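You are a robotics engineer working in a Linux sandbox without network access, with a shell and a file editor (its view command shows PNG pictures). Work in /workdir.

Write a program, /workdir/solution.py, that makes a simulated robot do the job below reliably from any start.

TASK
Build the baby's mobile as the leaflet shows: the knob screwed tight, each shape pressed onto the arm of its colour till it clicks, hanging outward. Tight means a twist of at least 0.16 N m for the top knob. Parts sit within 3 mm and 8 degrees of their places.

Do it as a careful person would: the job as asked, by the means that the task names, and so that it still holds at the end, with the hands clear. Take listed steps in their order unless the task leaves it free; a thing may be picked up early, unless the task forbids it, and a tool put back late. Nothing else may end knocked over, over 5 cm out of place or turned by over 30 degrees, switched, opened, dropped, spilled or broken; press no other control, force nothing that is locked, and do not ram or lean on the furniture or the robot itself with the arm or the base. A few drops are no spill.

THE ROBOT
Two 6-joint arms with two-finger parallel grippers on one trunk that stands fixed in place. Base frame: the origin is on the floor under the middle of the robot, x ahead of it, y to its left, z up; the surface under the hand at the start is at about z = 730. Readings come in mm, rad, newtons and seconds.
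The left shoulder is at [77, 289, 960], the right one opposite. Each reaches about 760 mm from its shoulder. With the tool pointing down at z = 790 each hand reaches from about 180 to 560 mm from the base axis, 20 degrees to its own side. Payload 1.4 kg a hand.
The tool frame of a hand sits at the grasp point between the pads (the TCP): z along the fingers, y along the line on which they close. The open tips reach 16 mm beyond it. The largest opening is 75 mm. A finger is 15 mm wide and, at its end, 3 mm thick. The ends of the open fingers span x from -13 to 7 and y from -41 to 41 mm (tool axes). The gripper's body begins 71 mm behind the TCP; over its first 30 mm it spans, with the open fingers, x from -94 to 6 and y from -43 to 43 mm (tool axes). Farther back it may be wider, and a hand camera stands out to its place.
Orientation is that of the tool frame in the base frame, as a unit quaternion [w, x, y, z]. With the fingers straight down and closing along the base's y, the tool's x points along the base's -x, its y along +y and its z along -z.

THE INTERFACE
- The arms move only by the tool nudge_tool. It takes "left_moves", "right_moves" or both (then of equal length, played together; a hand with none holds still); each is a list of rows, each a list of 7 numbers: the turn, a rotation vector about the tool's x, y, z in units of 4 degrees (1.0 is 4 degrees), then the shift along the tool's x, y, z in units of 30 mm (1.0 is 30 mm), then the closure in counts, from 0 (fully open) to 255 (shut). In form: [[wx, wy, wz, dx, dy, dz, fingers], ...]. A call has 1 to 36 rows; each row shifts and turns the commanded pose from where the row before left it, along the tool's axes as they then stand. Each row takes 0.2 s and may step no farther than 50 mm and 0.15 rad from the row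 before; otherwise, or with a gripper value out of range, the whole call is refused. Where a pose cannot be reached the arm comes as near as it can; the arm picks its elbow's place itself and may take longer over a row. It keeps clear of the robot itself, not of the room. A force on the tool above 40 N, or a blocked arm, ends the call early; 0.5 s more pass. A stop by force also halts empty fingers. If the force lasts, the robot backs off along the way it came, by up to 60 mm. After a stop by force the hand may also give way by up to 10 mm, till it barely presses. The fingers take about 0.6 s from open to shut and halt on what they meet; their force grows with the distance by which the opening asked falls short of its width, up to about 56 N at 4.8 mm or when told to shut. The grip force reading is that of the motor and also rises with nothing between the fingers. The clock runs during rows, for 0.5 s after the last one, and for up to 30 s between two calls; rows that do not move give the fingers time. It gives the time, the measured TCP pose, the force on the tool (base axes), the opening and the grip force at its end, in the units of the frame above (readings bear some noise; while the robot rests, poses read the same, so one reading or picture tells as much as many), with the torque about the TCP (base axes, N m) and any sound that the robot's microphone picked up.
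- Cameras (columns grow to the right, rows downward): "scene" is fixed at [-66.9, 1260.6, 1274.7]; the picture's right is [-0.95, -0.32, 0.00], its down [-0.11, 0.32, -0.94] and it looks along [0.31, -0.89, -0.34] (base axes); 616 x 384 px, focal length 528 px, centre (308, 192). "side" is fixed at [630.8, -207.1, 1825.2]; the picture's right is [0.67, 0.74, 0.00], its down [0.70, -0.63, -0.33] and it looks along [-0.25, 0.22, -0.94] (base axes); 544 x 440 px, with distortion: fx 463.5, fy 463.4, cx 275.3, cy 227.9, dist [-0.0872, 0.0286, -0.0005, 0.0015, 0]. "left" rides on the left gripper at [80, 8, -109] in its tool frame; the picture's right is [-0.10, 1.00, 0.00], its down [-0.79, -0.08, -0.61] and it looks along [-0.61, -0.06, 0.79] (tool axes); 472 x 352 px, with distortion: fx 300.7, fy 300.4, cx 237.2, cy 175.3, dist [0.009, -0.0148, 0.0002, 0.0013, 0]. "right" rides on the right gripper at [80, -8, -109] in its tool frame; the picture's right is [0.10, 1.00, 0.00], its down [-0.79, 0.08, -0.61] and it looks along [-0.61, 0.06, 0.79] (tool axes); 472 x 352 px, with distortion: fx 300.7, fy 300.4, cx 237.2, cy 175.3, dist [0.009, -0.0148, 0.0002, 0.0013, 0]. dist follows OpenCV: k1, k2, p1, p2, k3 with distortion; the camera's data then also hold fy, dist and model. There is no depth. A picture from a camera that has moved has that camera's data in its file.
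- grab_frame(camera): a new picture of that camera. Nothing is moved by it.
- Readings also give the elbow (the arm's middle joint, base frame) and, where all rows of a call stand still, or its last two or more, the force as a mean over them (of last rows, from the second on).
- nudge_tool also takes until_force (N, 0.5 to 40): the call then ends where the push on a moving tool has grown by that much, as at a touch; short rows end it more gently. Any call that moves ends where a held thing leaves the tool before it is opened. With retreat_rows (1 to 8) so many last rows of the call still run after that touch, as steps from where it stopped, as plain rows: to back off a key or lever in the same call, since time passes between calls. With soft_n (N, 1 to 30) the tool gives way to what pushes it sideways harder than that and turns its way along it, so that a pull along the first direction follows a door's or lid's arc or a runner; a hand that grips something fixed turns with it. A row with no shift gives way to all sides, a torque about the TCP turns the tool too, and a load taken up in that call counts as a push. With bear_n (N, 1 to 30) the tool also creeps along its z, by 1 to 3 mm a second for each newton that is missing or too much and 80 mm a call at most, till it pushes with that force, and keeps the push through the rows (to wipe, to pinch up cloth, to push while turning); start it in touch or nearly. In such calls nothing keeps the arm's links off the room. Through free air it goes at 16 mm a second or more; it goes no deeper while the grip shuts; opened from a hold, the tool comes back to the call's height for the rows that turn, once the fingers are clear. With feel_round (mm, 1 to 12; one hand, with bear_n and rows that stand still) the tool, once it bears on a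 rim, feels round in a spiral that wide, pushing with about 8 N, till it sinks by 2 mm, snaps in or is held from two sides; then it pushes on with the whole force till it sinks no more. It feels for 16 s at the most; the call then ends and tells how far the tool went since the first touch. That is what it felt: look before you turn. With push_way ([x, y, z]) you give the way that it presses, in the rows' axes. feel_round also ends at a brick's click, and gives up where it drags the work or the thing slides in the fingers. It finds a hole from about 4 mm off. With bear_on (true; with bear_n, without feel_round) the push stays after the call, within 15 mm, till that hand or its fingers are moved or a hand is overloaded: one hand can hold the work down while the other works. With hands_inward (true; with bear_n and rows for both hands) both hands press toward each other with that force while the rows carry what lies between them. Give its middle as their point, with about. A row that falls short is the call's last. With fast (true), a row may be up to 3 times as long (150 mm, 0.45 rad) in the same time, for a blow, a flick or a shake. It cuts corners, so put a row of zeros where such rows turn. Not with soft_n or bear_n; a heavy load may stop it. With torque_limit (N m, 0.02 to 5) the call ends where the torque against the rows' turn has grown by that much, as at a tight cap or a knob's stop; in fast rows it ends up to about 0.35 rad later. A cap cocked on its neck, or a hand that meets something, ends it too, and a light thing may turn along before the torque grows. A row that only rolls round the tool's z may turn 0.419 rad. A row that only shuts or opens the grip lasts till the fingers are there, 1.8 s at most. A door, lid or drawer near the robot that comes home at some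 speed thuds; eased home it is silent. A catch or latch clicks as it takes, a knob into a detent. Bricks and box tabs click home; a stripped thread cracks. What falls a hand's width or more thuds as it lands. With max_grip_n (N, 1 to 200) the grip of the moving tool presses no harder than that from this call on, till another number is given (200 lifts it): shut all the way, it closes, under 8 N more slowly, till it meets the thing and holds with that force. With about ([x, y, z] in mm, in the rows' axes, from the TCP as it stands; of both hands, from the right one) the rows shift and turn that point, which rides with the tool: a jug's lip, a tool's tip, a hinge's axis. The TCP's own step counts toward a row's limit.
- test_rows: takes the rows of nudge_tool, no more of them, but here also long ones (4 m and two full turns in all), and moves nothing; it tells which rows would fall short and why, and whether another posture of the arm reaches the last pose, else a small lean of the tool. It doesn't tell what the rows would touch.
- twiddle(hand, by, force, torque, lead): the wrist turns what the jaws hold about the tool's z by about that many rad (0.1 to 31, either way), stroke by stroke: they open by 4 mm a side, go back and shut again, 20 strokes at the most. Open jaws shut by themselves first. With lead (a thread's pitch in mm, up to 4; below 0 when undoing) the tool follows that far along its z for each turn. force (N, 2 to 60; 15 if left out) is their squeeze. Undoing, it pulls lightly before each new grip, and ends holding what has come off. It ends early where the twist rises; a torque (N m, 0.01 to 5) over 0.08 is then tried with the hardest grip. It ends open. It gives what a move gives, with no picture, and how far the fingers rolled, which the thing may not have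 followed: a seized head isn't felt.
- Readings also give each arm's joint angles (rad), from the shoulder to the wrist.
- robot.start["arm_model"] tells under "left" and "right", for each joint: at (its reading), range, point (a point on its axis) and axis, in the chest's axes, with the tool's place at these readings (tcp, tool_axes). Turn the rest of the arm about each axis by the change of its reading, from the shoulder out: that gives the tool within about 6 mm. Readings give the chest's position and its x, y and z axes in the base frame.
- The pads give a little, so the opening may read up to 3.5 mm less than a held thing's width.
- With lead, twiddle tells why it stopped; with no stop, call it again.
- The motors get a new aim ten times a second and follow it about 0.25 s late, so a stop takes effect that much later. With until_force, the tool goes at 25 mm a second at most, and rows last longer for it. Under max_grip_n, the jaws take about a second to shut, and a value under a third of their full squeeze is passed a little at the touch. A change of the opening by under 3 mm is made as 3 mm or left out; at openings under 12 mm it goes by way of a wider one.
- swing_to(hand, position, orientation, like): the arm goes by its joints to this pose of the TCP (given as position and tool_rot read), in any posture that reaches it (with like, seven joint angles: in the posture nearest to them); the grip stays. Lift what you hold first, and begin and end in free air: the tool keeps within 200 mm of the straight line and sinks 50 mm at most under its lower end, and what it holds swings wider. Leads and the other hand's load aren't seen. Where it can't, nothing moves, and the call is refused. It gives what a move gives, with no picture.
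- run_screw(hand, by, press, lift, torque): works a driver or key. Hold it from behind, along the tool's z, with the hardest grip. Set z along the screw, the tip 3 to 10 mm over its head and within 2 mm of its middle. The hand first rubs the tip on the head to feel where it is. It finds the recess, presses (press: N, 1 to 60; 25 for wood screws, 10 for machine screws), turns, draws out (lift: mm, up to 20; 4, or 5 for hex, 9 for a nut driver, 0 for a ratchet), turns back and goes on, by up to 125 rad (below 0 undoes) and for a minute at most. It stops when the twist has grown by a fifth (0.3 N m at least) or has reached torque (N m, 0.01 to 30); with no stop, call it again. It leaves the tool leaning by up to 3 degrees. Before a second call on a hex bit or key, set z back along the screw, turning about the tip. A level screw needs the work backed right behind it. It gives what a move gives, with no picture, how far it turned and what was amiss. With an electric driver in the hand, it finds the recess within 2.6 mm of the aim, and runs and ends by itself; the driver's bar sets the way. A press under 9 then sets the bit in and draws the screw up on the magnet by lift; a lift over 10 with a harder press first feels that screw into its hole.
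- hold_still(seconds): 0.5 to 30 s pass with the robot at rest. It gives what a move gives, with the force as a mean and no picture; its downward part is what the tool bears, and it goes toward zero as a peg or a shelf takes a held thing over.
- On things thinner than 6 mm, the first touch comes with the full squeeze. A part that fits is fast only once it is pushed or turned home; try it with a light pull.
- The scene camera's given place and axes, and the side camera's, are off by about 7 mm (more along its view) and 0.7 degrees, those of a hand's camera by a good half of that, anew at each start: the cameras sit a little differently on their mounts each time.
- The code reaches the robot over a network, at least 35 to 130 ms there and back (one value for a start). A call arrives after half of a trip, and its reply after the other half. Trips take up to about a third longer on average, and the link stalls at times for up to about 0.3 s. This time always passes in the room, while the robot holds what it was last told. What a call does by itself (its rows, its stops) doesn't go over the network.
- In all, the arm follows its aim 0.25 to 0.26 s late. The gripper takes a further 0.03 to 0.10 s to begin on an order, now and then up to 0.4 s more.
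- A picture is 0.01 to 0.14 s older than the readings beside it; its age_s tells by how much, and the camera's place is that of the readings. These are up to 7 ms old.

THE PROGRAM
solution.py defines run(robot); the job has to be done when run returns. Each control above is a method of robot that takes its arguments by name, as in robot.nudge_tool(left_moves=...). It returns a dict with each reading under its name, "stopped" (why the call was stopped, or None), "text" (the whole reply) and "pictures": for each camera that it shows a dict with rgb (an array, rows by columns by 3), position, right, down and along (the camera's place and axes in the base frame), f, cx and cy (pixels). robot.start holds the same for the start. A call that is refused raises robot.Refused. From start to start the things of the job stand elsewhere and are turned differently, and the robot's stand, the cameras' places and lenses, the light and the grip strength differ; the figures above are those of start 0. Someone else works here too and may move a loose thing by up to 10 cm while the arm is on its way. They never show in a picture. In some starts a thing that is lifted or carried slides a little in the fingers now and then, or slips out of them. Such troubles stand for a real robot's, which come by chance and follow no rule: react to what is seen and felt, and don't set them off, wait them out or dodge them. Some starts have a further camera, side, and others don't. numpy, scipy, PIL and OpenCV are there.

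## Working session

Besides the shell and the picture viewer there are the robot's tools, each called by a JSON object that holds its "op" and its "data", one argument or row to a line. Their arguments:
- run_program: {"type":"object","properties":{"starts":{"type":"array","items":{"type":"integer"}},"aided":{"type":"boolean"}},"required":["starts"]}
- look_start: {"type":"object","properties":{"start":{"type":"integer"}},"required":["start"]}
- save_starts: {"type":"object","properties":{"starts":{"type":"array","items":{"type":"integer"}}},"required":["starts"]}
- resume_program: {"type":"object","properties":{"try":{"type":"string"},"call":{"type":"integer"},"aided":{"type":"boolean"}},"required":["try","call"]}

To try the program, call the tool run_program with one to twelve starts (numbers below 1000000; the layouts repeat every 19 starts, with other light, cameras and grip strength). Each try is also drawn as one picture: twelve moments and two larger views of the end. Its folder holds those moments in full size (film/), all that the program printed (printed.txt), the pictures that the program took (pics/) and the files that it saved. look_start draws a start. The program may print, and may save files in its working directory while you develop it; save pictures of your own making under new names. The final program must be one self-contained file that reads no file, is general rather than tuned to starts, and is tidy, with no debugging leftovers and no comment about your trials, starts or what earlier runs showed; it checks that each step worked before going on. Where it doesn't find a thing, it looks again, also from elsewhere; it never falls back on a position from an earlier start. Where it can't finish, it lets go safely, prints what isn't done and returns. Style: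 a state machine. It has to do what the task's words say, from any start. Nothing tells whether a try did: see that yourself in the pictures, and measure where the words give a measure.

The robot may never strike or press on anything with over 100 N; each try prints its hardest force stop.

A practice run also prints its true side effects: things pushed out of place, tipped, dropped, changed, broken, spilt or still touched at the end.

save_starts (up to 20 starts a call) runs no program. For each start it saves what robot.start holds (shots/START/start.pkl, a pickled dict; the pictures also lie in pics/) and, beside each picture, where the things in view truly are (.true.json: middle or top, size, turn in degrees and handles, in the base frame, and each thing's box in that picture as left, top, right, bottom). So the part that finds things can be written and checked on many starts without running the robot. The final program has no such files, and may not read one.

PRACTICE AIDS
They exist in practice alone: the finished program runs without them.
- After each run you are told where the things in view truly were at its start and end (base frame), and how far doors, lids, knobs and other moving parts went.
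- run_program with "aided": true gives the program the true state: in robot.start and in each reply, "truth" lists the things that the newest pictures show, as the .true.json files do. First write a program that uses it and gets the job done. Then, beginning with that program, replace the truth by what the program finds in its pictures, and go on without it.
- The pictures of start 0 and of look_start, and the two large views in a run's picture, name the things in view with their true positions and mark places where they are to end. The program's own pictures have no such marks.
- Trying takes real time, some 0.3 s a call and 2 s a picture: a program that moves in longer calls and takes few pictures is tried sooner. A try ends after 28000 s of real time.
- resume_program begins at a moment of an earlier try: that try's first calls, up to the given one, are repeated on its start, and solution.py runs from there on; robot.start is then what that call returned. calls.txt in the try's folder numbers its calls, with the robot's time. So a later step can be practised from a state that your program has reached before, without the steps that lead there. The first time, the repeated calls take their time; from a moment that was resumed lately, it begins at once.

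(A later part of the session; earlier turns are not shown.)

View /workdir/v/a.png

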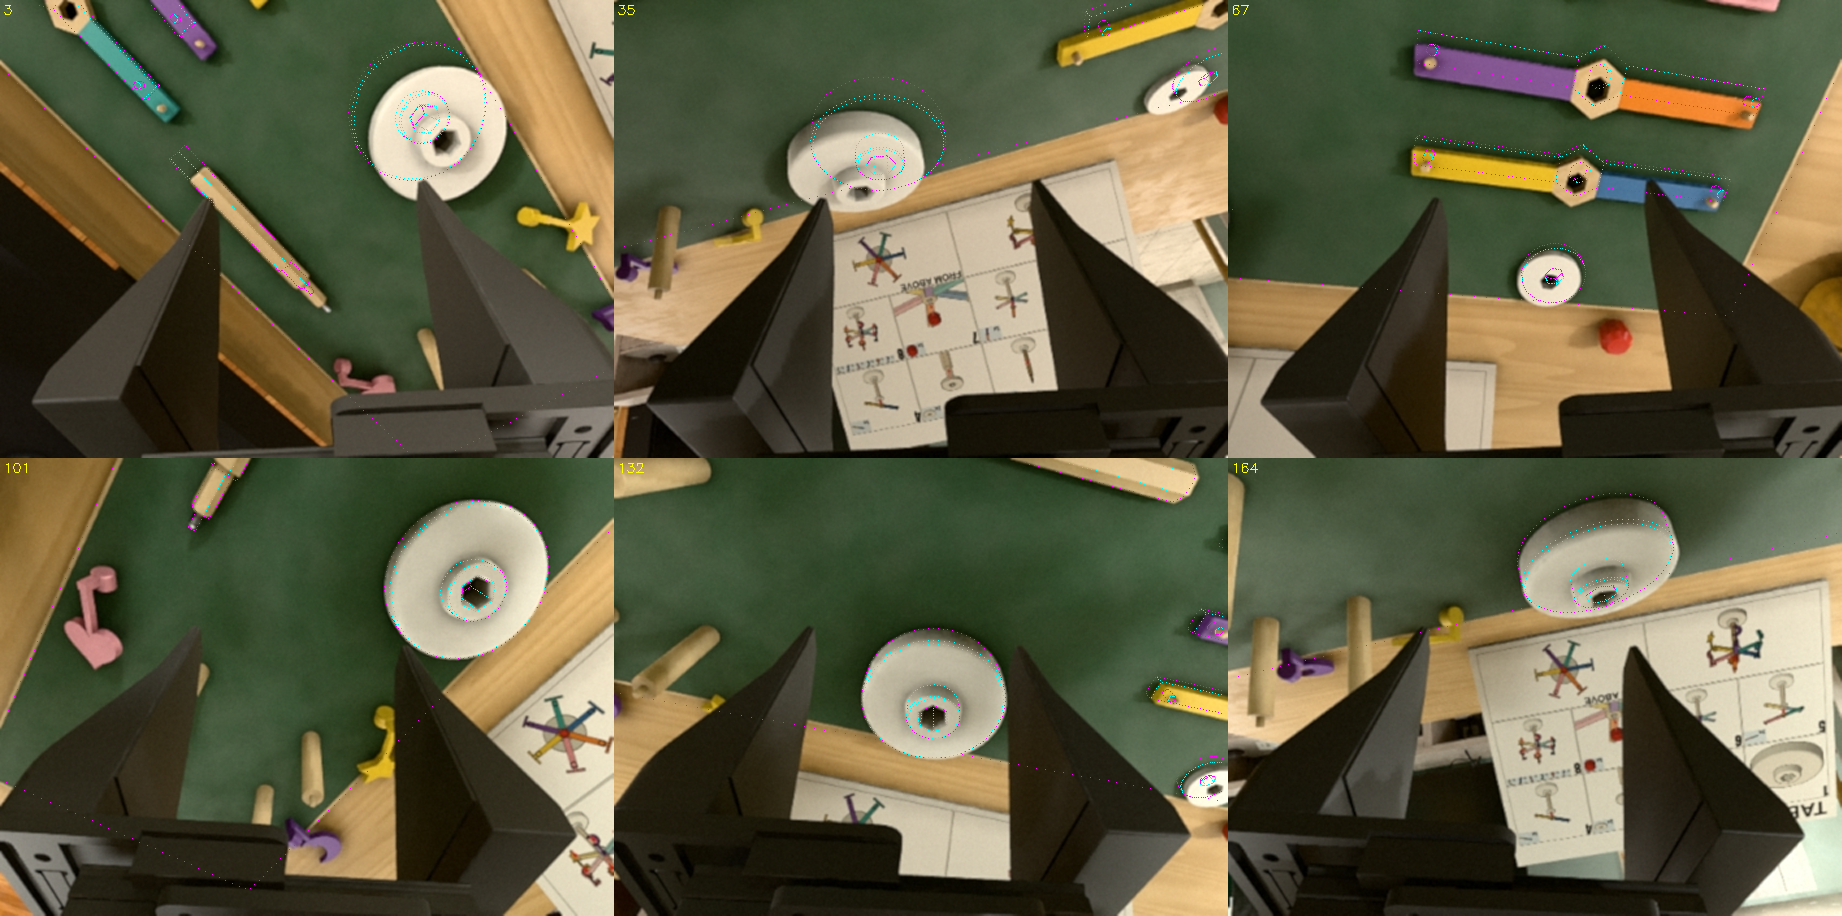

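```bash
cd /workdir; python3 - <<'E'
import cv2,numpy as np,json,glob
from mont import mont
names=['weighted foot','mobile mast','top knob','yellow and blue arm','pink and teal arm','orange and purple arm','orange hanging sun','pink hanging heart','teal hanging fish','blue hanging cloud','purple hanging moon','yellow hanging star']
H={n:np.zeros((128,180)) for n in names+['all']}
for f in glob.glob('shots/*/pics/000_left.png')+glob.glob('shots/*/pics/000_right.png'):
    im=cv2.imread(f);hsv=cv2.cvtColor(cv2.GaussianBlur(im,(0,0),.7),cv2.COLOR_BGR2HSV)
    def add(n,x):
        x=x.reshape(-1,3);x=x[x[:,2]>50];np.add.at(H[n],(x[:,1]//2,(x[:,0].astype(int)+30)%180),1)
    add('all',hsv)
    for t in json.load(open(f[:-4]+'.true.json'))['things']:
        if t['name'] in H and 'box' in t:
            b=np.clip(t['box'],0,999);add(t['name'],hsv[b[1]:b[3],b[0]:b[2]])
ims=[]
for n,h in H.items():
    if n=='all': continue
    v=np.log1p(h);im=cv2.applyColorMap((v/v.max()*255).astype(np.uint8),cv2.COLORMAP_INFERNO);im=cv2.resize(im,None,fx=2.5,fy=2,interpolation=0)
    for d in range(0,360,30): x=int(((d+60)%360)*1.25);cv2.line(im,(x,250),(x,256),(255,255,255));cv2.putText(im,str(d),(x-8,246),0,.3,(255,255,255))
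    for s in (.2,.4,.6,.8): cv2.putText(im,str(s),(425,int(s*256)+3),0,.3,(255,255,255))
    ims.append(im)
mont(ims,'v/a.png',4,1,names)
mont([f'shots/{s}/pics/000_{"left" if s%2 else "right"}.png' for s in range(1,19)],'v/b.png',6,.66)
E
```

```text
(no output)
```

View /workdir/v/a.png

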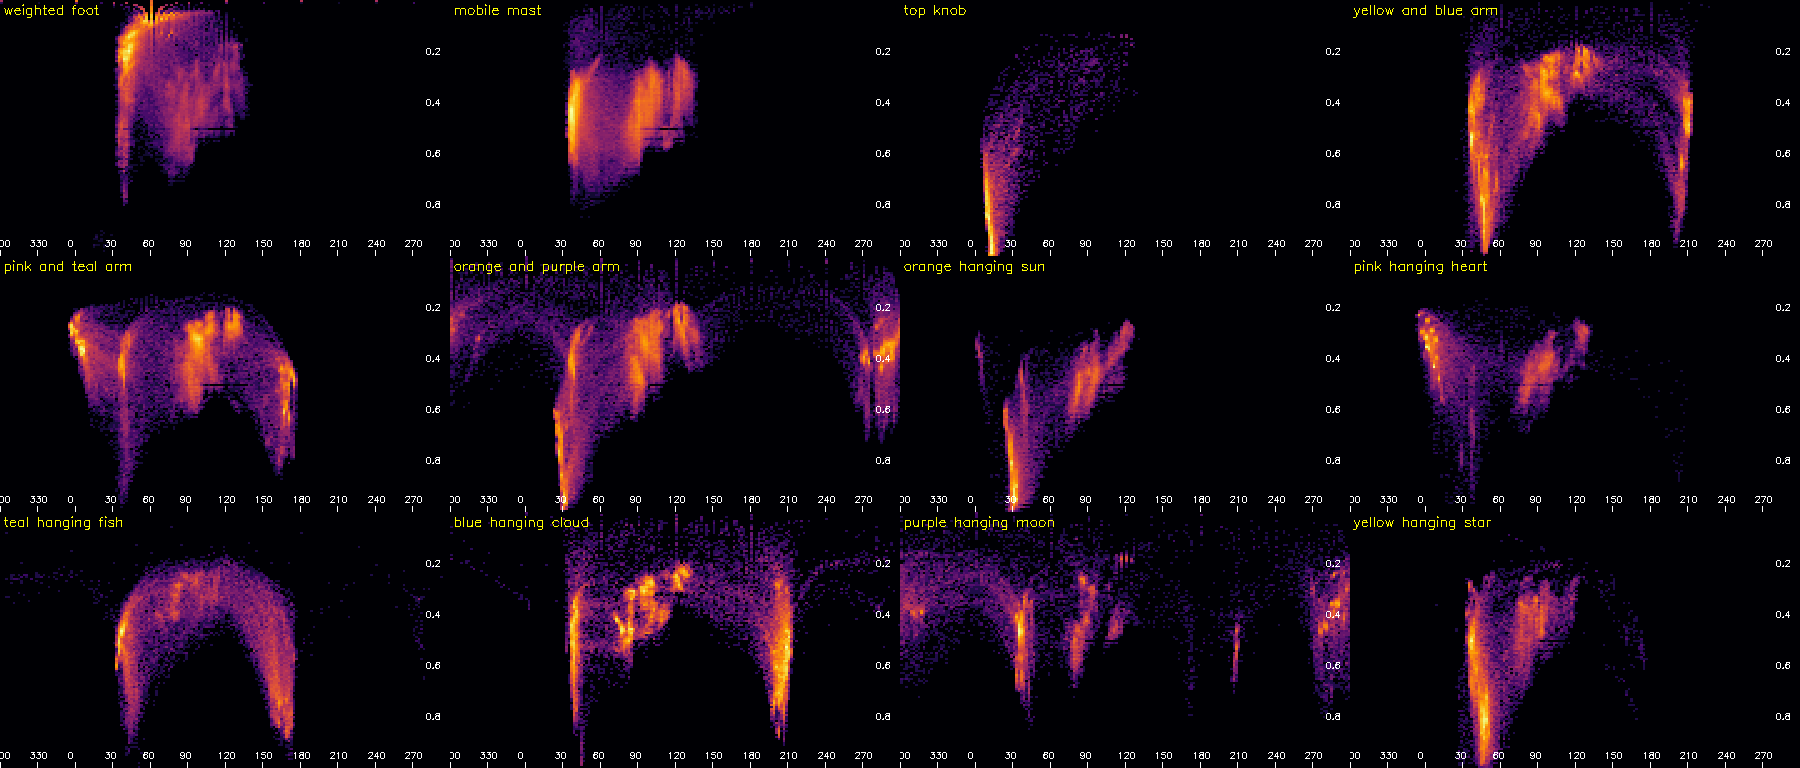

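View /workdir/v/b.png

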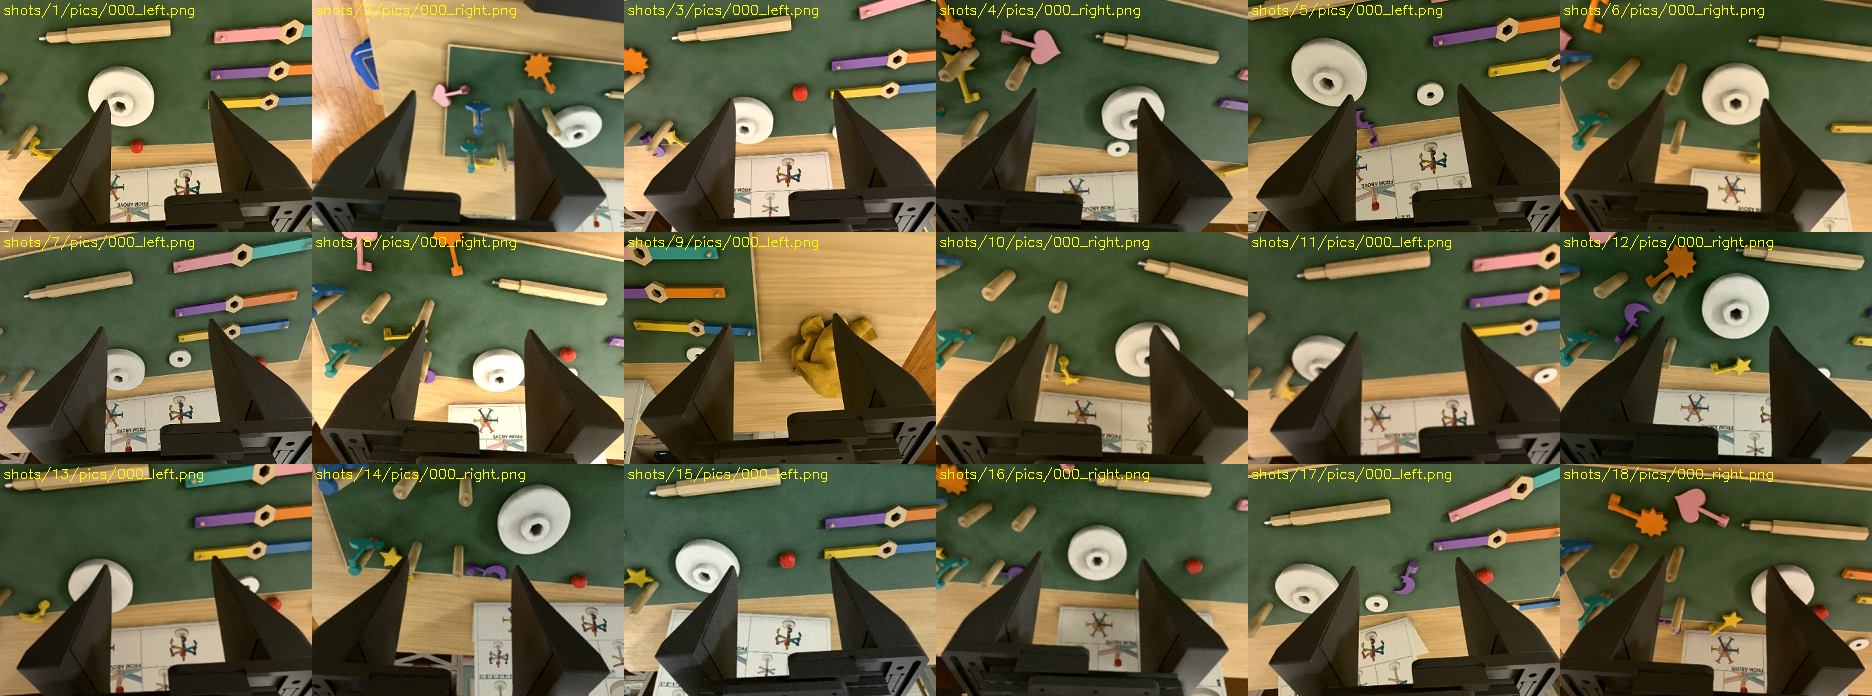

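```bash
cd /workdir; cat >> dev/cal1.py <<'E'
def labels(p):
    hsv=cv2.cvtColor(cv2.GaussianBlur(p.im,(0,0),.7)/255,cv2.COLOR_RGB2HSV);h,s,v=hsv[...,0],hsv[...,1],hsv[...,2];h=np.where(h>345,h-360,h)
    L=np.full(h.shape,COLOURS.index('dark'));c=COLOURS.index
    def put(n,m): L[m]=c(n)
    put('green',(h>65)&(h<145)&(s>.12))
    put('wood',(h>28)&(h<50)&(s>.26)&(v>.3))
    put('white',(s<=.26)&(v>.42)&((h<100)|(s<.12)))
    put('pink',(h<17)&(s>.17)&(v>.25));put('red',(h<19)&(s>.6)&(v>.15))
    put('orange',(h>=19)&(h<35)&(s>.68)&(v>.2));put('yellow',(h>42)&(h<60)&(s>.62)&(v>.25))
    put('teal',(h>150)&(h<186)&(s>.3)&(v>.1));put('blue',(h>=186)&(h<230)&(s>.3)&(v>.1));put('purple',(h>255)&(s>.2)&(v>.1))
    return L
def render(p,objs,pad=0):
    L=np.full((p.h+2*pad,p.w+2*pad),255,np.uint8);F=[]
    for m,T in objs:
        X=ap(inv(p.T)@T,m.verts);u=p.px(np.where(X[:,2:]>10,X,[0,0,1]))
        ok=(X[:,2]>10)&(np.abs(X[:,:2]).max(1)<1.3*X[:,2])
        for f,c in zip(m.faces,m.colours):
            if ok[f].all(): F.append((X[f,2].mean(),u[f],c))
    for d,u,c in sorted(F,key=lambda x:-x[0]): cv2.fillConvexPoly(L,np.round((u+pad)*8).astype(np.int32),int(c),shift=3)
    return L
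def recolour(m,name):
    import copy
    w=name.split()
    if w[-1]!='arm': return m
    m=copy.copy(m);c=m.colours.copy();I=COLOURS.index
    m.colours=np.where(c==I('yellow'),I(w[0]),np.where(c==I('blue'),I(w[2]),c));return m
def coarse(p,objs,pad=60):
    L=labels(p);R=render(p,objs,pad);m=1-fingermask(p);sc=0
    for c in np.unique(R):
        if c==255: continue
        a=(R==c).astype(np.float32);b=(np.where(L==c,1,np.where(L==COLOURS.index('green'),-1,-.3))*m).astype(np.float32)
        sc=sc+cv2.matchTemplate(a,b,cv2.TM_CCORR)*(.3 if COLOURS[c]=='wood' else 1)
    y,x=np.unravel_index(np.argmax(sc),sc.shape);dx,dy=pad-x,pad-y
    # mostly a shift of the camera
    p.T=p.T@ex(np.r_[-dx*.3,-dy*.3,0,dy/300*.65,-dx/300*.65,0]);return dx,dy
def fitall(p,M,S=None):
    S=S or scene2(p.o,M);objs=[(recolour(M[k],n),T) for n,(k,T) in S.items()]
    o2=[o for o,n in zip(objs,S) if 'board' not in n]
    for pad in (60,15): coarse(p,o2,pad)
    b=[i for i,n in enumerate(S) if 'board' in n]
    edgefit(p,objs,(5,4,3,2),skip=b)
    return edgefit(p,objs,(2,1.2,.8,.8),skip=b)
E
python3 - <<'E'
exec(open('dev/cal1.py').read())
G.update(px=105)
M=models(G)
for run in ('004_start13','004_start3','004_start18'):
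  P=load(run);out={}
  for i,p in P.items():
    r=fitall(p,M);out[i]=(p.T,r)
  print(np.round([v[1][0] for v in out.values()],2))
  pickle.dump(out,open(f'dev/{run}.cam','wb'))
  if run=='004_start13':
    k=list(P)[::15];mont([draw(P[i],[(M[k],T) for k,T in scene2(P[i].o,M).values()],1.3) for i in k],'v/a.png',3,1,k)
E
```

```text
[0.43 0.22 0.27 0.23 0.3  0.23 0.31 0.77 0.26 0.27 0.27 0.37 0.33 0.34 0.27 0.28 0.3  0.2  0.29 0.24 0.26 0.26 0.3  0.37 0.26 0.39 0.34 0.26 0.36 0.7  0.23 0.21 0.23 0.29 0.29 0.3  0.46 0.31 0.24
 0.39 0.25 0.26 0.29 0.33 0.57 0.48 0.37 0.36 0.4  0.3  0.39 0.36 0.32 0.37 0.39 0.32 0.54 0.35 0.37 0.32 0.29 0.44 0.5  0.26 0.33 0.41 0.35 0.34 0.32 0.47 0.27 0.36 0.34 0.33 0.38 0.48 0.26 0.32
 0.57 0.36 0.31 0.37 0.28 0.39]
[0.37 0.3  0.28 0.3  0.29 0.22 0.33 0.27 0.3  0.29 0.29 0.36 0.29 0.32 0.26 0.33 0.24 0.26 0.34 0.31 0.33 0.31 0.35 0.27 0.39 0.33 0.37 0.25 0.16 0.34 0.3  0.28 0.28 0.26 0.28 0.26 0.17 0.37 0.33
 0.32 0.24 0.3  0.75 0.23 0.26 0.27 0.3  0.29 0.28 0.3  0.34 0.34 0.37 0.38 0.34 0.31 0.31 0.35 0.38 0.25 0.74 0.27 0.36 0.4  0.41 0.37 0.32 0.28 0.34 0.27 0.35 0.32 0.35 0.28 0.39 0.39 0.37 0.3
 0.35 0.3  0.79 0.39 0.35 0.4  0.32 0.34 0.38 0.32]
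[0.24 0.35 0.22 0.26 0.23 0.2  0.29 0.31 0.21 0.2  0.21 0.29 0.28 0.23 0.27 0.3  0.23 0.26 0.26 0.3  0.3  0.33 0.28 0.28 0.27 0.23 0.29 0.22 0.25 0.34 0.25 0.23 0.25 0.25 0.21 0.24 0.29 0.31 0.23
 0.27 0.25 0.3  0.3  0.29 0.27 0.24 0.4  0.3  0.28 0.24 0.36 0.34 0.35 0.35 0.35 0.44 0.24 0.29 0.27 0.3  0.37 0.25 0.25 0.24 0.24 0.24 0.25 0.47 0.3  0.24 0.25 0.25 0.25 0.32 0.33 0.38 0.41 0.37
 0.27 0.3  0.25 0.24 0.36 0.26 0.3  0.3  0.31]
```

View /workdir/v/a.png

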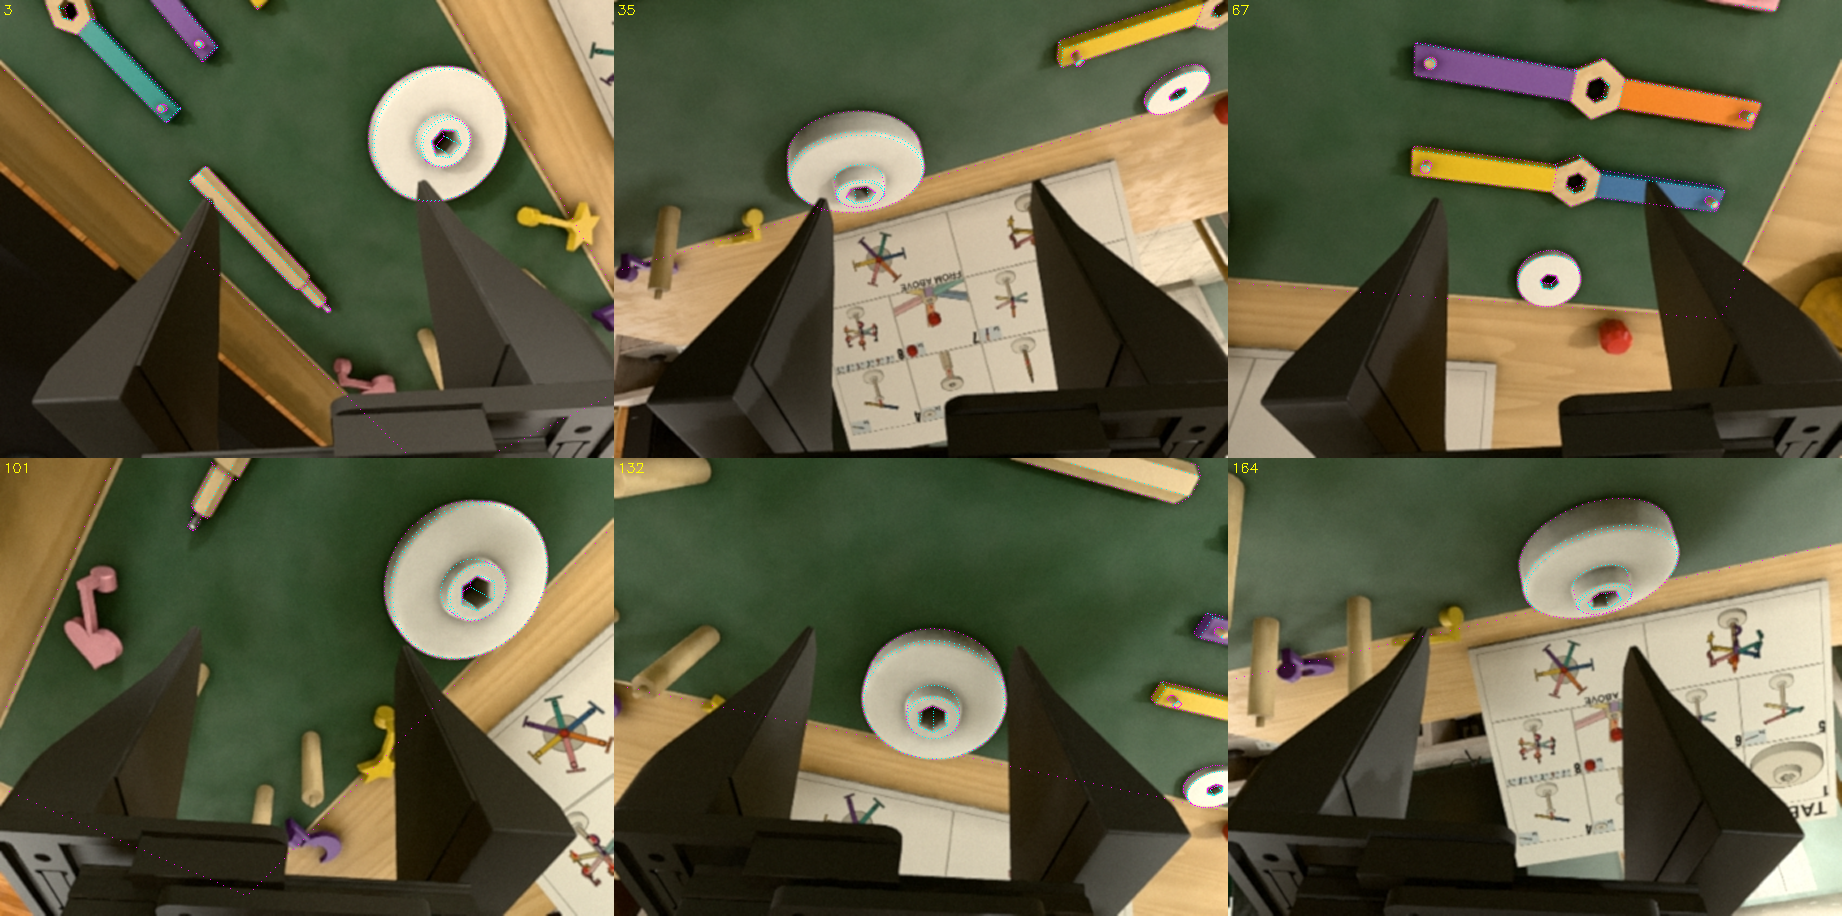

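```bash
cd /workdir; cat > dev/cal2.py <<'E'
exec(open('/workdir/dev/cal1.py').read())
import scipy.linalg as sl
def skew(X):
    Z=np.zeros(len(X));return np.stack([np.stack([Z,-X[:,2],X[:,1]],1),np.stack([X[:,2],Z,-X[:,0]],1),np.stack([-X[:,1],X[:,0],Z],1)],1)
def bundle(pics,OBJ,G,free,build,iters=(1.2,1,.8,.8,.8),campri=(30,.2),gsig=2.,verbose=True):
    """pics: list of Pic with .objs = list of keys into OBJ ; OBJ[key]=dict(m=modelname,T=,T0=,sig=6 sigmas[,hand])"""
    keys=list(OBJ);G0=dict(G);bias=np.zeros(2)
    for sig in iters:
        M=build(G);dV={}
        for g in free:
            M2=build({**G,g:G[g]+1e-3});dV[g]={k:(M2[k].verts-M[k].verts)*1e3 for k in M if np.abs(M2[k].verts-M[k].verts).max()>0}
        ng=len(free)+2;no=6*len(keys);n=ng+no+6*len(pics);H=np.zeros((n,n));b=np.zeros(n);allr=[]
        for a,p in enumerate(pics):
            objs=[(M[OBJ[k]['m']],OBJ[k]['T']) for k in p.objs];ms=measure(p,objs,sig);c0=ng+no+6*a;pr=[];p.H=np.zeros((6,6))
            for k,(m,T),e in zip(p.objs,objs,ms):
                if e is None or len(e[0])==0: continue
                i,U,N,W,sil=e;Tc=inv(p.T)@T;X=ap(Tc,m.points[i])
                s,Pf=profile(p.im,U,N,1.5,3);lum=np.tanh((Pf[:,0].mean(1)-Pf[:,1].mean(1))/30)
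                r=np.sum((p.px(X)-U)*N,1)+bias[0]*lum+bias[1]*sil;z=X[:,2]
                D=p.f*np.stack([N[:,0]/z,N[:,1]/z,-(N[:,0]*X[:,0]+N[:,1]*X[:,1])/z**2],1);Do=D@Tc[:3,:3]
                J=np.zeros((len(i),ng+12));J[:,ng-2]=lum;J[:,ng-1]=sil
                for j,g in enumerate(free):
                    d=dV[g].get(OBJ[k]['m'])
                    if d is not None: J[:,j]=np.sum(Do*(d[m.ends[i,0]]*(1-m.part[i,None])+d[m.ends[i,1]]*m.part[i,None]),1)
                J[:,ng:ng+3]=Do;J[:,ng+3:ng+6]=np.cross(m.points[i],Do);J[:,ng+6:ng+9]=-D;J[:,ng+9:]=-np.cross(X,D)
                w=W**2/(1+(r/(.4*sig))**2)/.5**2;o0=ng+6*keys.index(k);ix=np.r_[:ng,o0:o0+6,c0:c0+6]
                h=J.T@(J*w[:,None]);H[np.ix_(ix,ix)]+=h;b[ix]+=J.T@(w*r);pr.append(r);p.H+=h[-6:,-6:]
            p.res=np.median(np.abs(np.concatenate(pr))) if pr else 9;allr+=pr
            w=1/np.repeat(campri,3)**2;H[c0:c0+6,c0:c0+6]+=np.diag(w);b[c0:c0+6]+=w*ln(inv(getattr(p,'Tp',p.T0))@p.T)
        for j,g in enumerate(free): H[j,j]+=1/gsig**2;b[j]+=(G[g]-G0[g])/gsig**2
        H[ng-2,ng-2]+=1;H[ng-1,ng-1]+=1e9
        for a,k in enumerate(keys):
            o=OBJ[k];o0=ng+6*a;w=1/np.array(o['sig'])**2;H[o0:o0+6,o0:o0+6]+=np.diag(w);b[o0:o0+6]+=w*ln(inv(o['T0'])@o['T'])
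        x=-sl.solve(H,b,assume_a='pos')
        for j,g in enumerate(free): G[g]+=x[j]
        bias+=x[ng-2:ng]
        for a,k in enumerate(keys): OBJ[k]['T']=OBJ[k]['T']@ex(x[ng+6*a:][:6])
        for a,p in enumerate(pics): p.T=p.T@ex(x[ng+no+6*a:][:6])
        if verbose: print(sig,round(np.median(np.abs(np.concatenate(allr))),3),bias,end=' | ')
    print(); print({g:round(float(G[g]),2) for g in free})
def addscene(p,tag,OBJ,M):
    p.objs=[]
    for n,(k,T) in scene2(p.o,M).items():
        key=(tag,n,tuple(np.round(T[:2,3])))
        if key not in OBJ: OBJ[key]=dict(m=k,T=T.copy(),T0=T,sig=[.02,.1,.1,.005,1e-4,1e-4] if k=='mast' else [.1,.1,.02,1e-4,1e-4,.005])
        p.objs.append(key)
        if k=='board':
            for j in range(6):
                Tp=T@T4([POST[j][0],POST[j][1],9],np.eye(3));key=(tag,'post',j)
                if key not in OBJ: OBJ[key]=dict(m='post',T=Tp.copy(),T0=Tp,sig=[2,2,.02,1e-4,1e-4,1e-4])
                p.objs.append(key)
POST=[(x,y) for y in (-30,100) for x in (225,305,385)]
_models=models
def models(G):
    M=_models(G);g=type('G',(),G)
    M['board']=Model([(box(-460+g.fi,460-g.fi,-170+g.fi,170-g.fi,8.9,9),'green')],10)
    return M
G.update(px=105,fi=3)
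E
python3 - <<'E'
exec(open('dev/cal2.py').read())
M=models(G);OBJ={};pics=[]
for run in ('004_start13','004_start3','004_start18'):
  P=load(run);C=pickle.load(open(f'dev/{run}.cam','rb'))
  for i,p in P.items():
    p.T=C[i][0];p.id=(run,i)
    if C[i][1][0]<.6: addscene(p,run[4:],OBJ,M);pics.append(p)
P=load('003_start13')
for i,p in P.items():
    if p.side=='left' and i<64:
        r=fitall(p,M);p.id=('003_start13',i)
        if r[0]<.6: addscene(p,'start13',OBJ,M);pics.append(p)
free='fh fc br bc sa sc sd ml pa pl tr ha aw ah hub px pr qr qh qpr qph fi ma dr fr'.split()
bundle(pics,OBJ,G,free,models,(2,2,1.2,1,.8,.8,.8,.8))
for k,o in OBJ.items():
    if k[1]=='post': print(k,ln(inv(o['T0'])@o['T'])[:2],end='; ')
pickle.dump((G,OBJ,{p.id:(p.T,p.H,p.res) for p in pics}),open('dev/b1.pkl','wb'))
M=models(G);D={p.id:p for p in pics}
k=[('003_start13',i) for i in (3,9,19,33,39,49)]
mont([draw(D[i],[(M[OBJ[k]['m']],OBJ[k]['T']) for k in D[i].objs],3,(130,0,340,190)) for i in k if i in D],'v/a.png',3)
E
```

```text
Traceback (most recent call last):
  File "<stdin>", line 11, in <module>
  File "<string>", line 95, in fitall
  File "<string>", line 89, in coarse
AttributeError: 'int' object has no attribute 'shape'
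```

View /workdir/v/a.png

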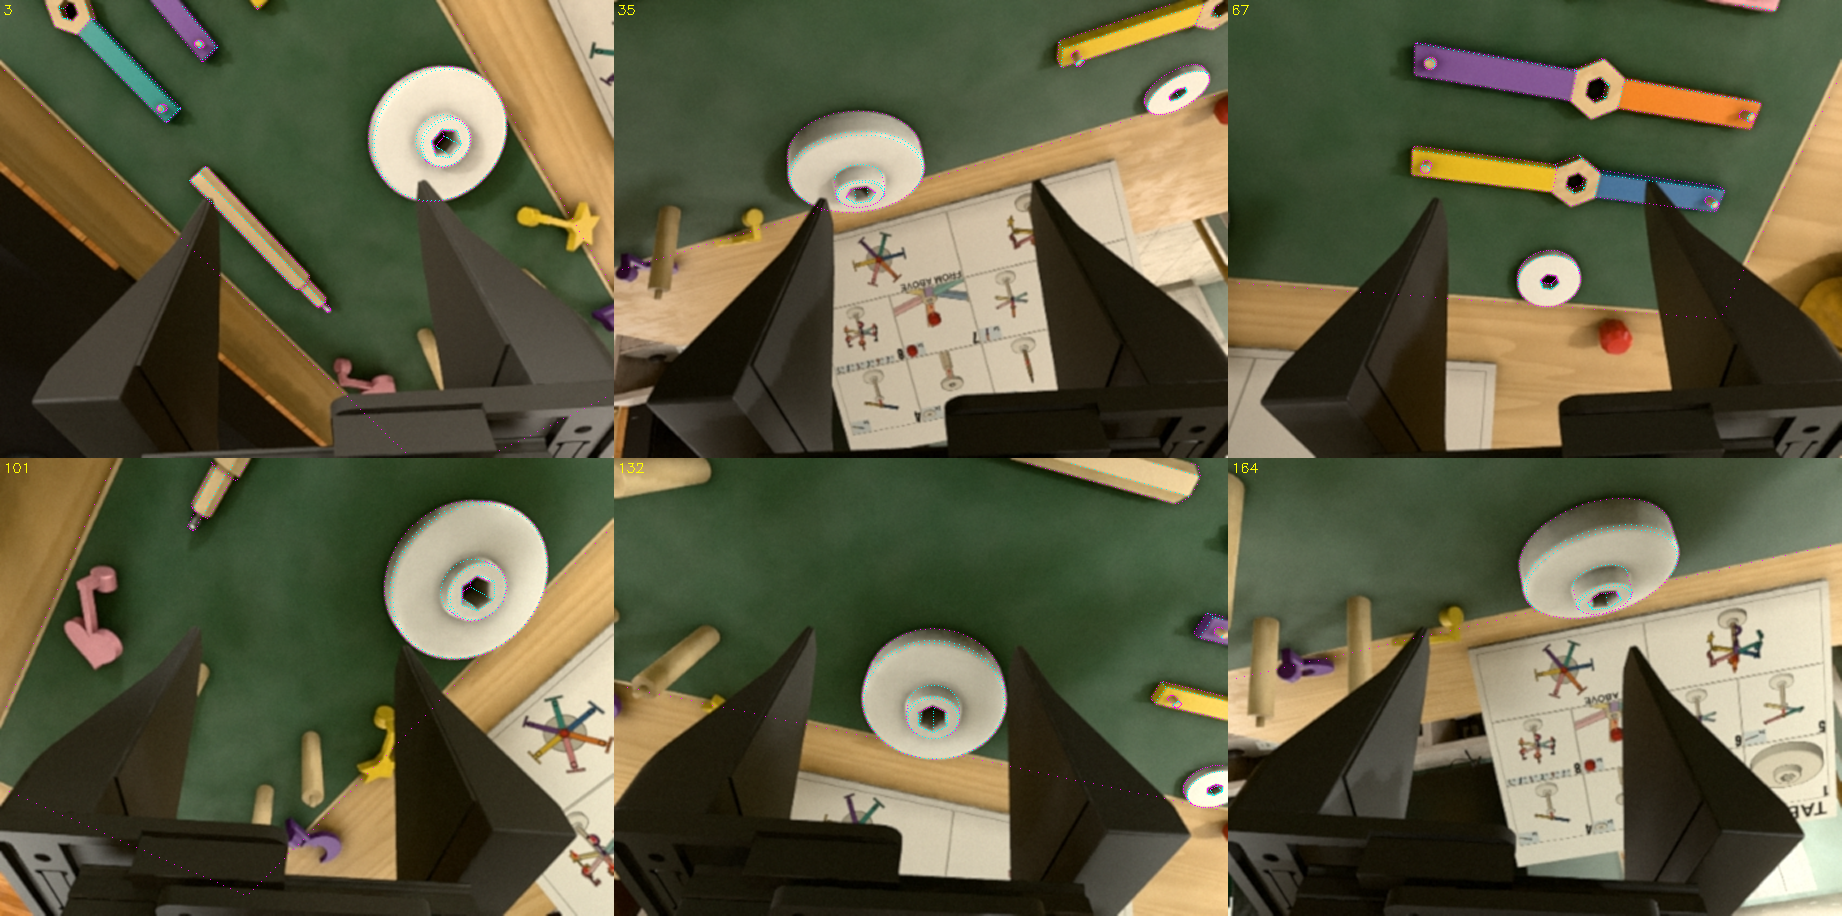

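```bash
cd /workdir; sed -i 's/    y,x=np.unravel_index(np.argmax(sc),sc.shape)/    if np.isscalar(sc): return 0,0\n    y,x=np.unravel_index(np.argmax(sc),sc.shape)/' dev/cal1.py; cat > dev/b1.py <<'E'
exec(open('dev/cal2.py').read())
M=models(G);OBJ={};pics=[]
for run in ('004_start13','004_start3','004_start18'):
  P=load(run);C=pickle.load(open(f'dev/{run}.cam','rb'))
  for i,p in P.items():
    p.T=C[i][0];p.id=(run,i)
    if C[i][1][0]<.6: addscene(p,run[4:],OBJ,M);pics.append(p)
P=load('003_start13')
for i,p in P.items():
    if p.side=='left' and i<54:
        r=fitall(p,M);p.id=('003_start13',i)
        if r[0]<.6: addscene(p,'start13',OBJ,M);pics.append(p)
free='fh fc br bc sa sc sd ml pa pl tr ha aw ah hub px pr qr qh qpr qph fi ma dr fr'.split()
bundle(pics,OBJ,G,free,models,(2,2,1.2,1,.8,.8,.8,.8))
for k,o in OBJ.items():
    if k[1]=='post': print(k[2],ln(inv(o['T0'])@o['T'])[:2],end='; ')
pickle.dump((G,OBJ,{p.id:(p.T,p.H,p.res) for p in pics}),open('dev/b1.pkl','wb'))
M=models(G);D={p.id:p for p in pics}
k=[('003_start13',i) for i in (3,9,19,33,39,49)]
mont([draw(D[i],[(M[OBJ[k]['m']],OBJ[k]['T']) for k in D[i].objs],2.5,(130,0,340,190)) for i in k if i in D],'v/a.png',3)
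E
time python3 dev/b1.py
```

```text
2 0.344 [ 0.07 -0.  ] | 2 0.231 [ 0.03 -0.  ] | 1.2 0.266 [ 0.06 -0.  ] | 1 0.231 [ 0.06 -0.  ] | 0.8 0.222 [ 0.06 -0.  ] | 0.8 0.217 [ 0.07 -0.  ] | 0.8 0.215 [ 0.07 -0.  ] | 0.8 0.213 [ 0.07 -0.  ] | 
{'fh': 25.14, 'fc': 2.35, 'br': 22.27, 'bc': 0.96, 'sa': 20.71, 'sc': 23.45, 'sd': 2.38, 'ml': 160.0, 'pa': 14.23, 'pl': 195.85, 'tr': 2.36, 'ha': 14.25, 'aw': 8.81, 'ah': 9.19, 'hub': 32.43, 'px': 105.08, 'pr': 2.7, 'qr': 8.11, 'qh': 85.22, 'qpr': 2.31, 'qph': 96.45, 'fi': 4.07, 'ma': 20.22, 'dr': 25.88, 'fr': 62.06}
0 [ 0.39 -0.83]; 1 [ 0.58 -0.9 ]; 2 [-0.45 -1.94]; 3 [0.41 0.21]; 4 [ 0.19 -2.08]; 5 [ 0.77 -0.7 ]; 0 [0.36 0.61]; 1 [-1.03 -2.16]; 2 [ 1.21 -1.07]; 3 [0.72 0.67]; 4 [0.22 0.88]; 5 [-0.15 -1.66]; 0 [ 0.09 -1.2 ]; 1 [-3.11 -4.47]; 2 [ 0.11 -2.27]; 3 [0.72 1.02]; 4 [-1.92 -3.46]; 5 [ 2.7  -1.04]; 
real	1m24.982s
user	2m44.195s
sys	0m0.662s
```

```bash
cd /workdir; cat > dev/km.py <<'E'
exec(open('dev/cal2.py').read())
from scipy.optimize import least_squares
G,OBJ,C=pickle.load(open('dev/b1.pkl','rb'))
D={}
for run in ('004_start13','004_start3','004_start18','003_start13'):
    for i,p in load(run).items():
        if (run,i) in C and C[run,i][2]<.33:
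            T,H,_=C[run,i];s=p.side;r=p.read
            qr=ik(s,np.array(r[s+'_position']),q2R(r[s+'_tool_rot']));qj=np.delete(r[s+'_joint angles'],2)
            qc=ik(s,p.prev[2],p.prev[3])
            D.setdefault((run[4:],s),[]).append(dict(T=T,H=H,q=(qr+qj)/2,qc=qc,i=(run[:3],i),F=r[s+'_force']))
pickle.dump(D,open('dev/km.pkl','wb'))
E
python3 dev/km.py; cat > dev/km2.py <<'E'
exec(open('dev/cal0.py').read())
from scipy.optimize import least_squares
D=pickle.load(open('dev/km.pkl','rb'))
def axes(side,q):
    s=SG[side];psi=-s*q[0];u=np.array([np.cos(psi),np.sin(psi),0]);n=np.array([-u[1],u[0],0])
    Dd=lambda a:np.sin(a)*u+np.cos(a)*EZ
    ph=q[1]+q[2]+q[3];d=Dd(ph);e=Dd(ph+np.pi/2);B=np.array([60,300*s,960.]);S=B+20*u;E=S+L2*Dd(q[1]);J=E+L3*Dd(q[1]+q[2]-B3);W=J+74*d
    z=-s*n*np.cos(q[4])+d*np.sin(q[4])
    return np.array([B,S,E,J,W,W]),np.array([-s*EZ,n,n,n,-s*e,-s*z])
def grav(side,q):
    P,A=axes(side,q);p,R=fk(side,q);W=P[4]
    ms=[(1.4,(P[1]+P[2])/2,1),(1.0,(P[2]+P[3])/2,2),(.47,(P[3]+W)/2,3),(.4,W,4),(.6,W+70*R[:,2],5)]
    return np.array([sum(m*np.cross(c-P[j],-9.81*EZ)@A[j] for m,c,k in ms if k>=j)/1000 for j in range(6)])
def fit(key,terms,show=False):
    d=D[key];side=key[1];Mt=T4(*camT(side))
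    for e in d:
        e['g']=grav(side,e['q']);e['e']=e['qc']-e['q']
        Cv=np.linalg.inv(e['H']+np.eye(6)*1e-6)*2+np.diag([.2,.2,.2,.0005,.0005,.0005])**2;e['W']=np.linalg.cholesky(np.linalg.inv(Cv)).T
    feats={'off':lambda e:np.ones(6),'g':lambda e:e['g'],'sg':lambda e:np.tanh(e['g']/.05),'q':lambda e:e['q']-[0,.5,1.5,.8,1.57,0],'e':lambda e:np.tanh(e['e']/.003),'sin':lambda e:np.sin(e['q']),'cos':lambda e:np.cos(e['q']),'s2':lambda e:np.sin(2*e['q']),'c2':lambda e:np.cos(2*e['q'])}
    tt=[t for t in terms if t in feats];F=np.array([[feats[t](e) for t in tt] for e in d])
    def pose(x,k,e):
        dq=(x[18:].reshape(-1,6)*F[k]).sum(0);B=T4([60,300*SG[side],960],np.eye(3))
        return B@ex(x[6:12])@inv(B)@T4(*fk(side,e['q']+dq))@Mt@ex(x[:6])
    pri=np.r_[[4]*3,[.03]*3,([3]*3+[.02]*3) if 'base' in terms else [1e-5]*6,[1]*6,[.1]*6*len(tt)]
    def res(x): return np.concatenate([e['W']@ln(inv(e['T'])@pose(x,k,e)) for k,e in enumerate(d)]+[x/pri])
    s=least_squares(res,np.zeros(len(pri)),loss='soft_l1',f_scale=2,x_scale=np.minimum(pri,1),max_nfev=12);x=s.x
    E=np.array([ln(inv(e['T'])@pose(x,k,e)) for k,e in enumerate(d)])*[1,1,1,57.3,57.3,57.3]
    print(key,terms,'chi',round(np.median(np.abs(s.fun[:6*len(d)]))*1.48,2),'res',np.median(np.abs(E),0)*1.48)
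    if show:
        print('   mount',x[:6]*[1,1,1,57.3,57.3,57.3],'base',x[6:12]*[1,1,1,57.3,57.3,57.3])
        for t,v in zip(tt,x[18:].reshape(-1,6)): print('   ',t,np.degrees(v))
    return x,E
if __name__=='__main__':
  for key in [('start13','left'),('start3','right')]:
    for terms in (['off'],['off','g'],['off','q'],['off','e'],['off','base'],['off','g','e'],['off','sin','cos']): fit(key,terms)
    fit(key,['off','g','sg','q','e','base'],True)
E
export OMP_NUM_THREADS=1; time python3 dev/km2.py
```

```text
('start13', 'left') ['off'] chi 6.19 res [2.33 3.26 2.71 0.31 0.34 0.26]
('start13', 'left') ['off', 'g'] chi 6.65 res [2.28 3.41 2.22 0.34 0.23 0.28]
('start13', 'left') ['off', 'q'] chi 6.1 res [2.84 3.2  1.74 0.39 0.35 0.31]
('start13', 'left') ['off', 'e'] chi 6.07 res [2.79 2.99 2.63 0.23 0.32 0.24]
('start13', 'left') ['off', 'base'] chi 2.8 res [0.85 0.84 0.81 0.24 0.15 0.18]
('start13', 'left') ['off', 'g', 'e'] chi 6.22 res [2.42 3.   2.1  0.24 0.23 0.24]
('start13', 'left') ['off', 'sin', 'cos'] chi 5.74 res [2.24 2.18 1.55 0.34 0.4  0.33]
('start13', 'left') ['off', 'g', 'sg', 'q', 'e', 'base'] chi 5.12 res [2.02 3.05 1.24 0.49 0.38 0.23]
   mount [-0.25 -0.56 -0.23 -0.1  -0.53  1.22] base [ 0.83  0.02 -0.07 -0.17 -1.44  0.01]
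    off [-0.33  1.44 -1.58  2.84  0.29  1.77]
    g [-0.    0.13  0.2  -0.24 -0.17  0.  ]
    sg [-0.    1.44 -1.58  0.21 -0.04 -0.  ]
    q [-0.69 -2.55 -0.22  0.17  0.33  0.08]
    e [-0.15 -0.06  0.01 -0.01 -0.08  0.02]
('start3', 'right') ['off'] chi 3.08 res [0.88 1.41 0.58 0.22 0.18 0.1 ]
('start3', 'right') ['off', 'g'] chi 2.82 res [0.84 1.47 0.62 0.22 0.16 0.1 ]
('start3', 'right') ['off', 'q'] chi 2.97 res [0.87 1.56 0.59 0.22 0.17 0.1 ]
('start3', 'right') ['off', 'e'] chi 2.75 res [0.87 1.32 0.54 0.19 0.18 0.07]
('start3', 'right') ['off', 'base'] chi 2.61 res [0.63 0.74 0.74 0.12 0.14 0.11]
('start3', 'right') ['off', 'g', 'e'] chi 2.63 res [0.86 1.21 0.58 0.22 0.18 0.07]
('start3', 'right') ['off', 'sin', 'cos'] chi 2.65 res [0.67 1.23 0.51 0.2  0.17 0.09]
('start3', 'right') ['off', 'g', 'sg', 'q', 'e', 'base'] chi 2.2 res [0.56 0.79 0.58 0.1  0.12 0.09]
   mount [-0.05 -0.36  0.07  0.15  0.02  0.47] base [-0.03 -0.14 -0.16 -0.22 -0.7   0.01]
    off [ 0.28  0.72  0.02  0.26  0.81 -0.41]
    g [ 0.   -0.02 -0.02  0.2  -0.46 -0.  ]
    sg [-0.    0.72  0.02 -0.32 -0.03  0.  ]
    q [-0.06 -0.15 -0.08  0.28 -0.35 -0.06]
    e [ 0.02 -0.04 -0.    0.01 -0.04  0.04]
real	0m30.128s
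user	0m30.060s
sys	0m0.060s
```

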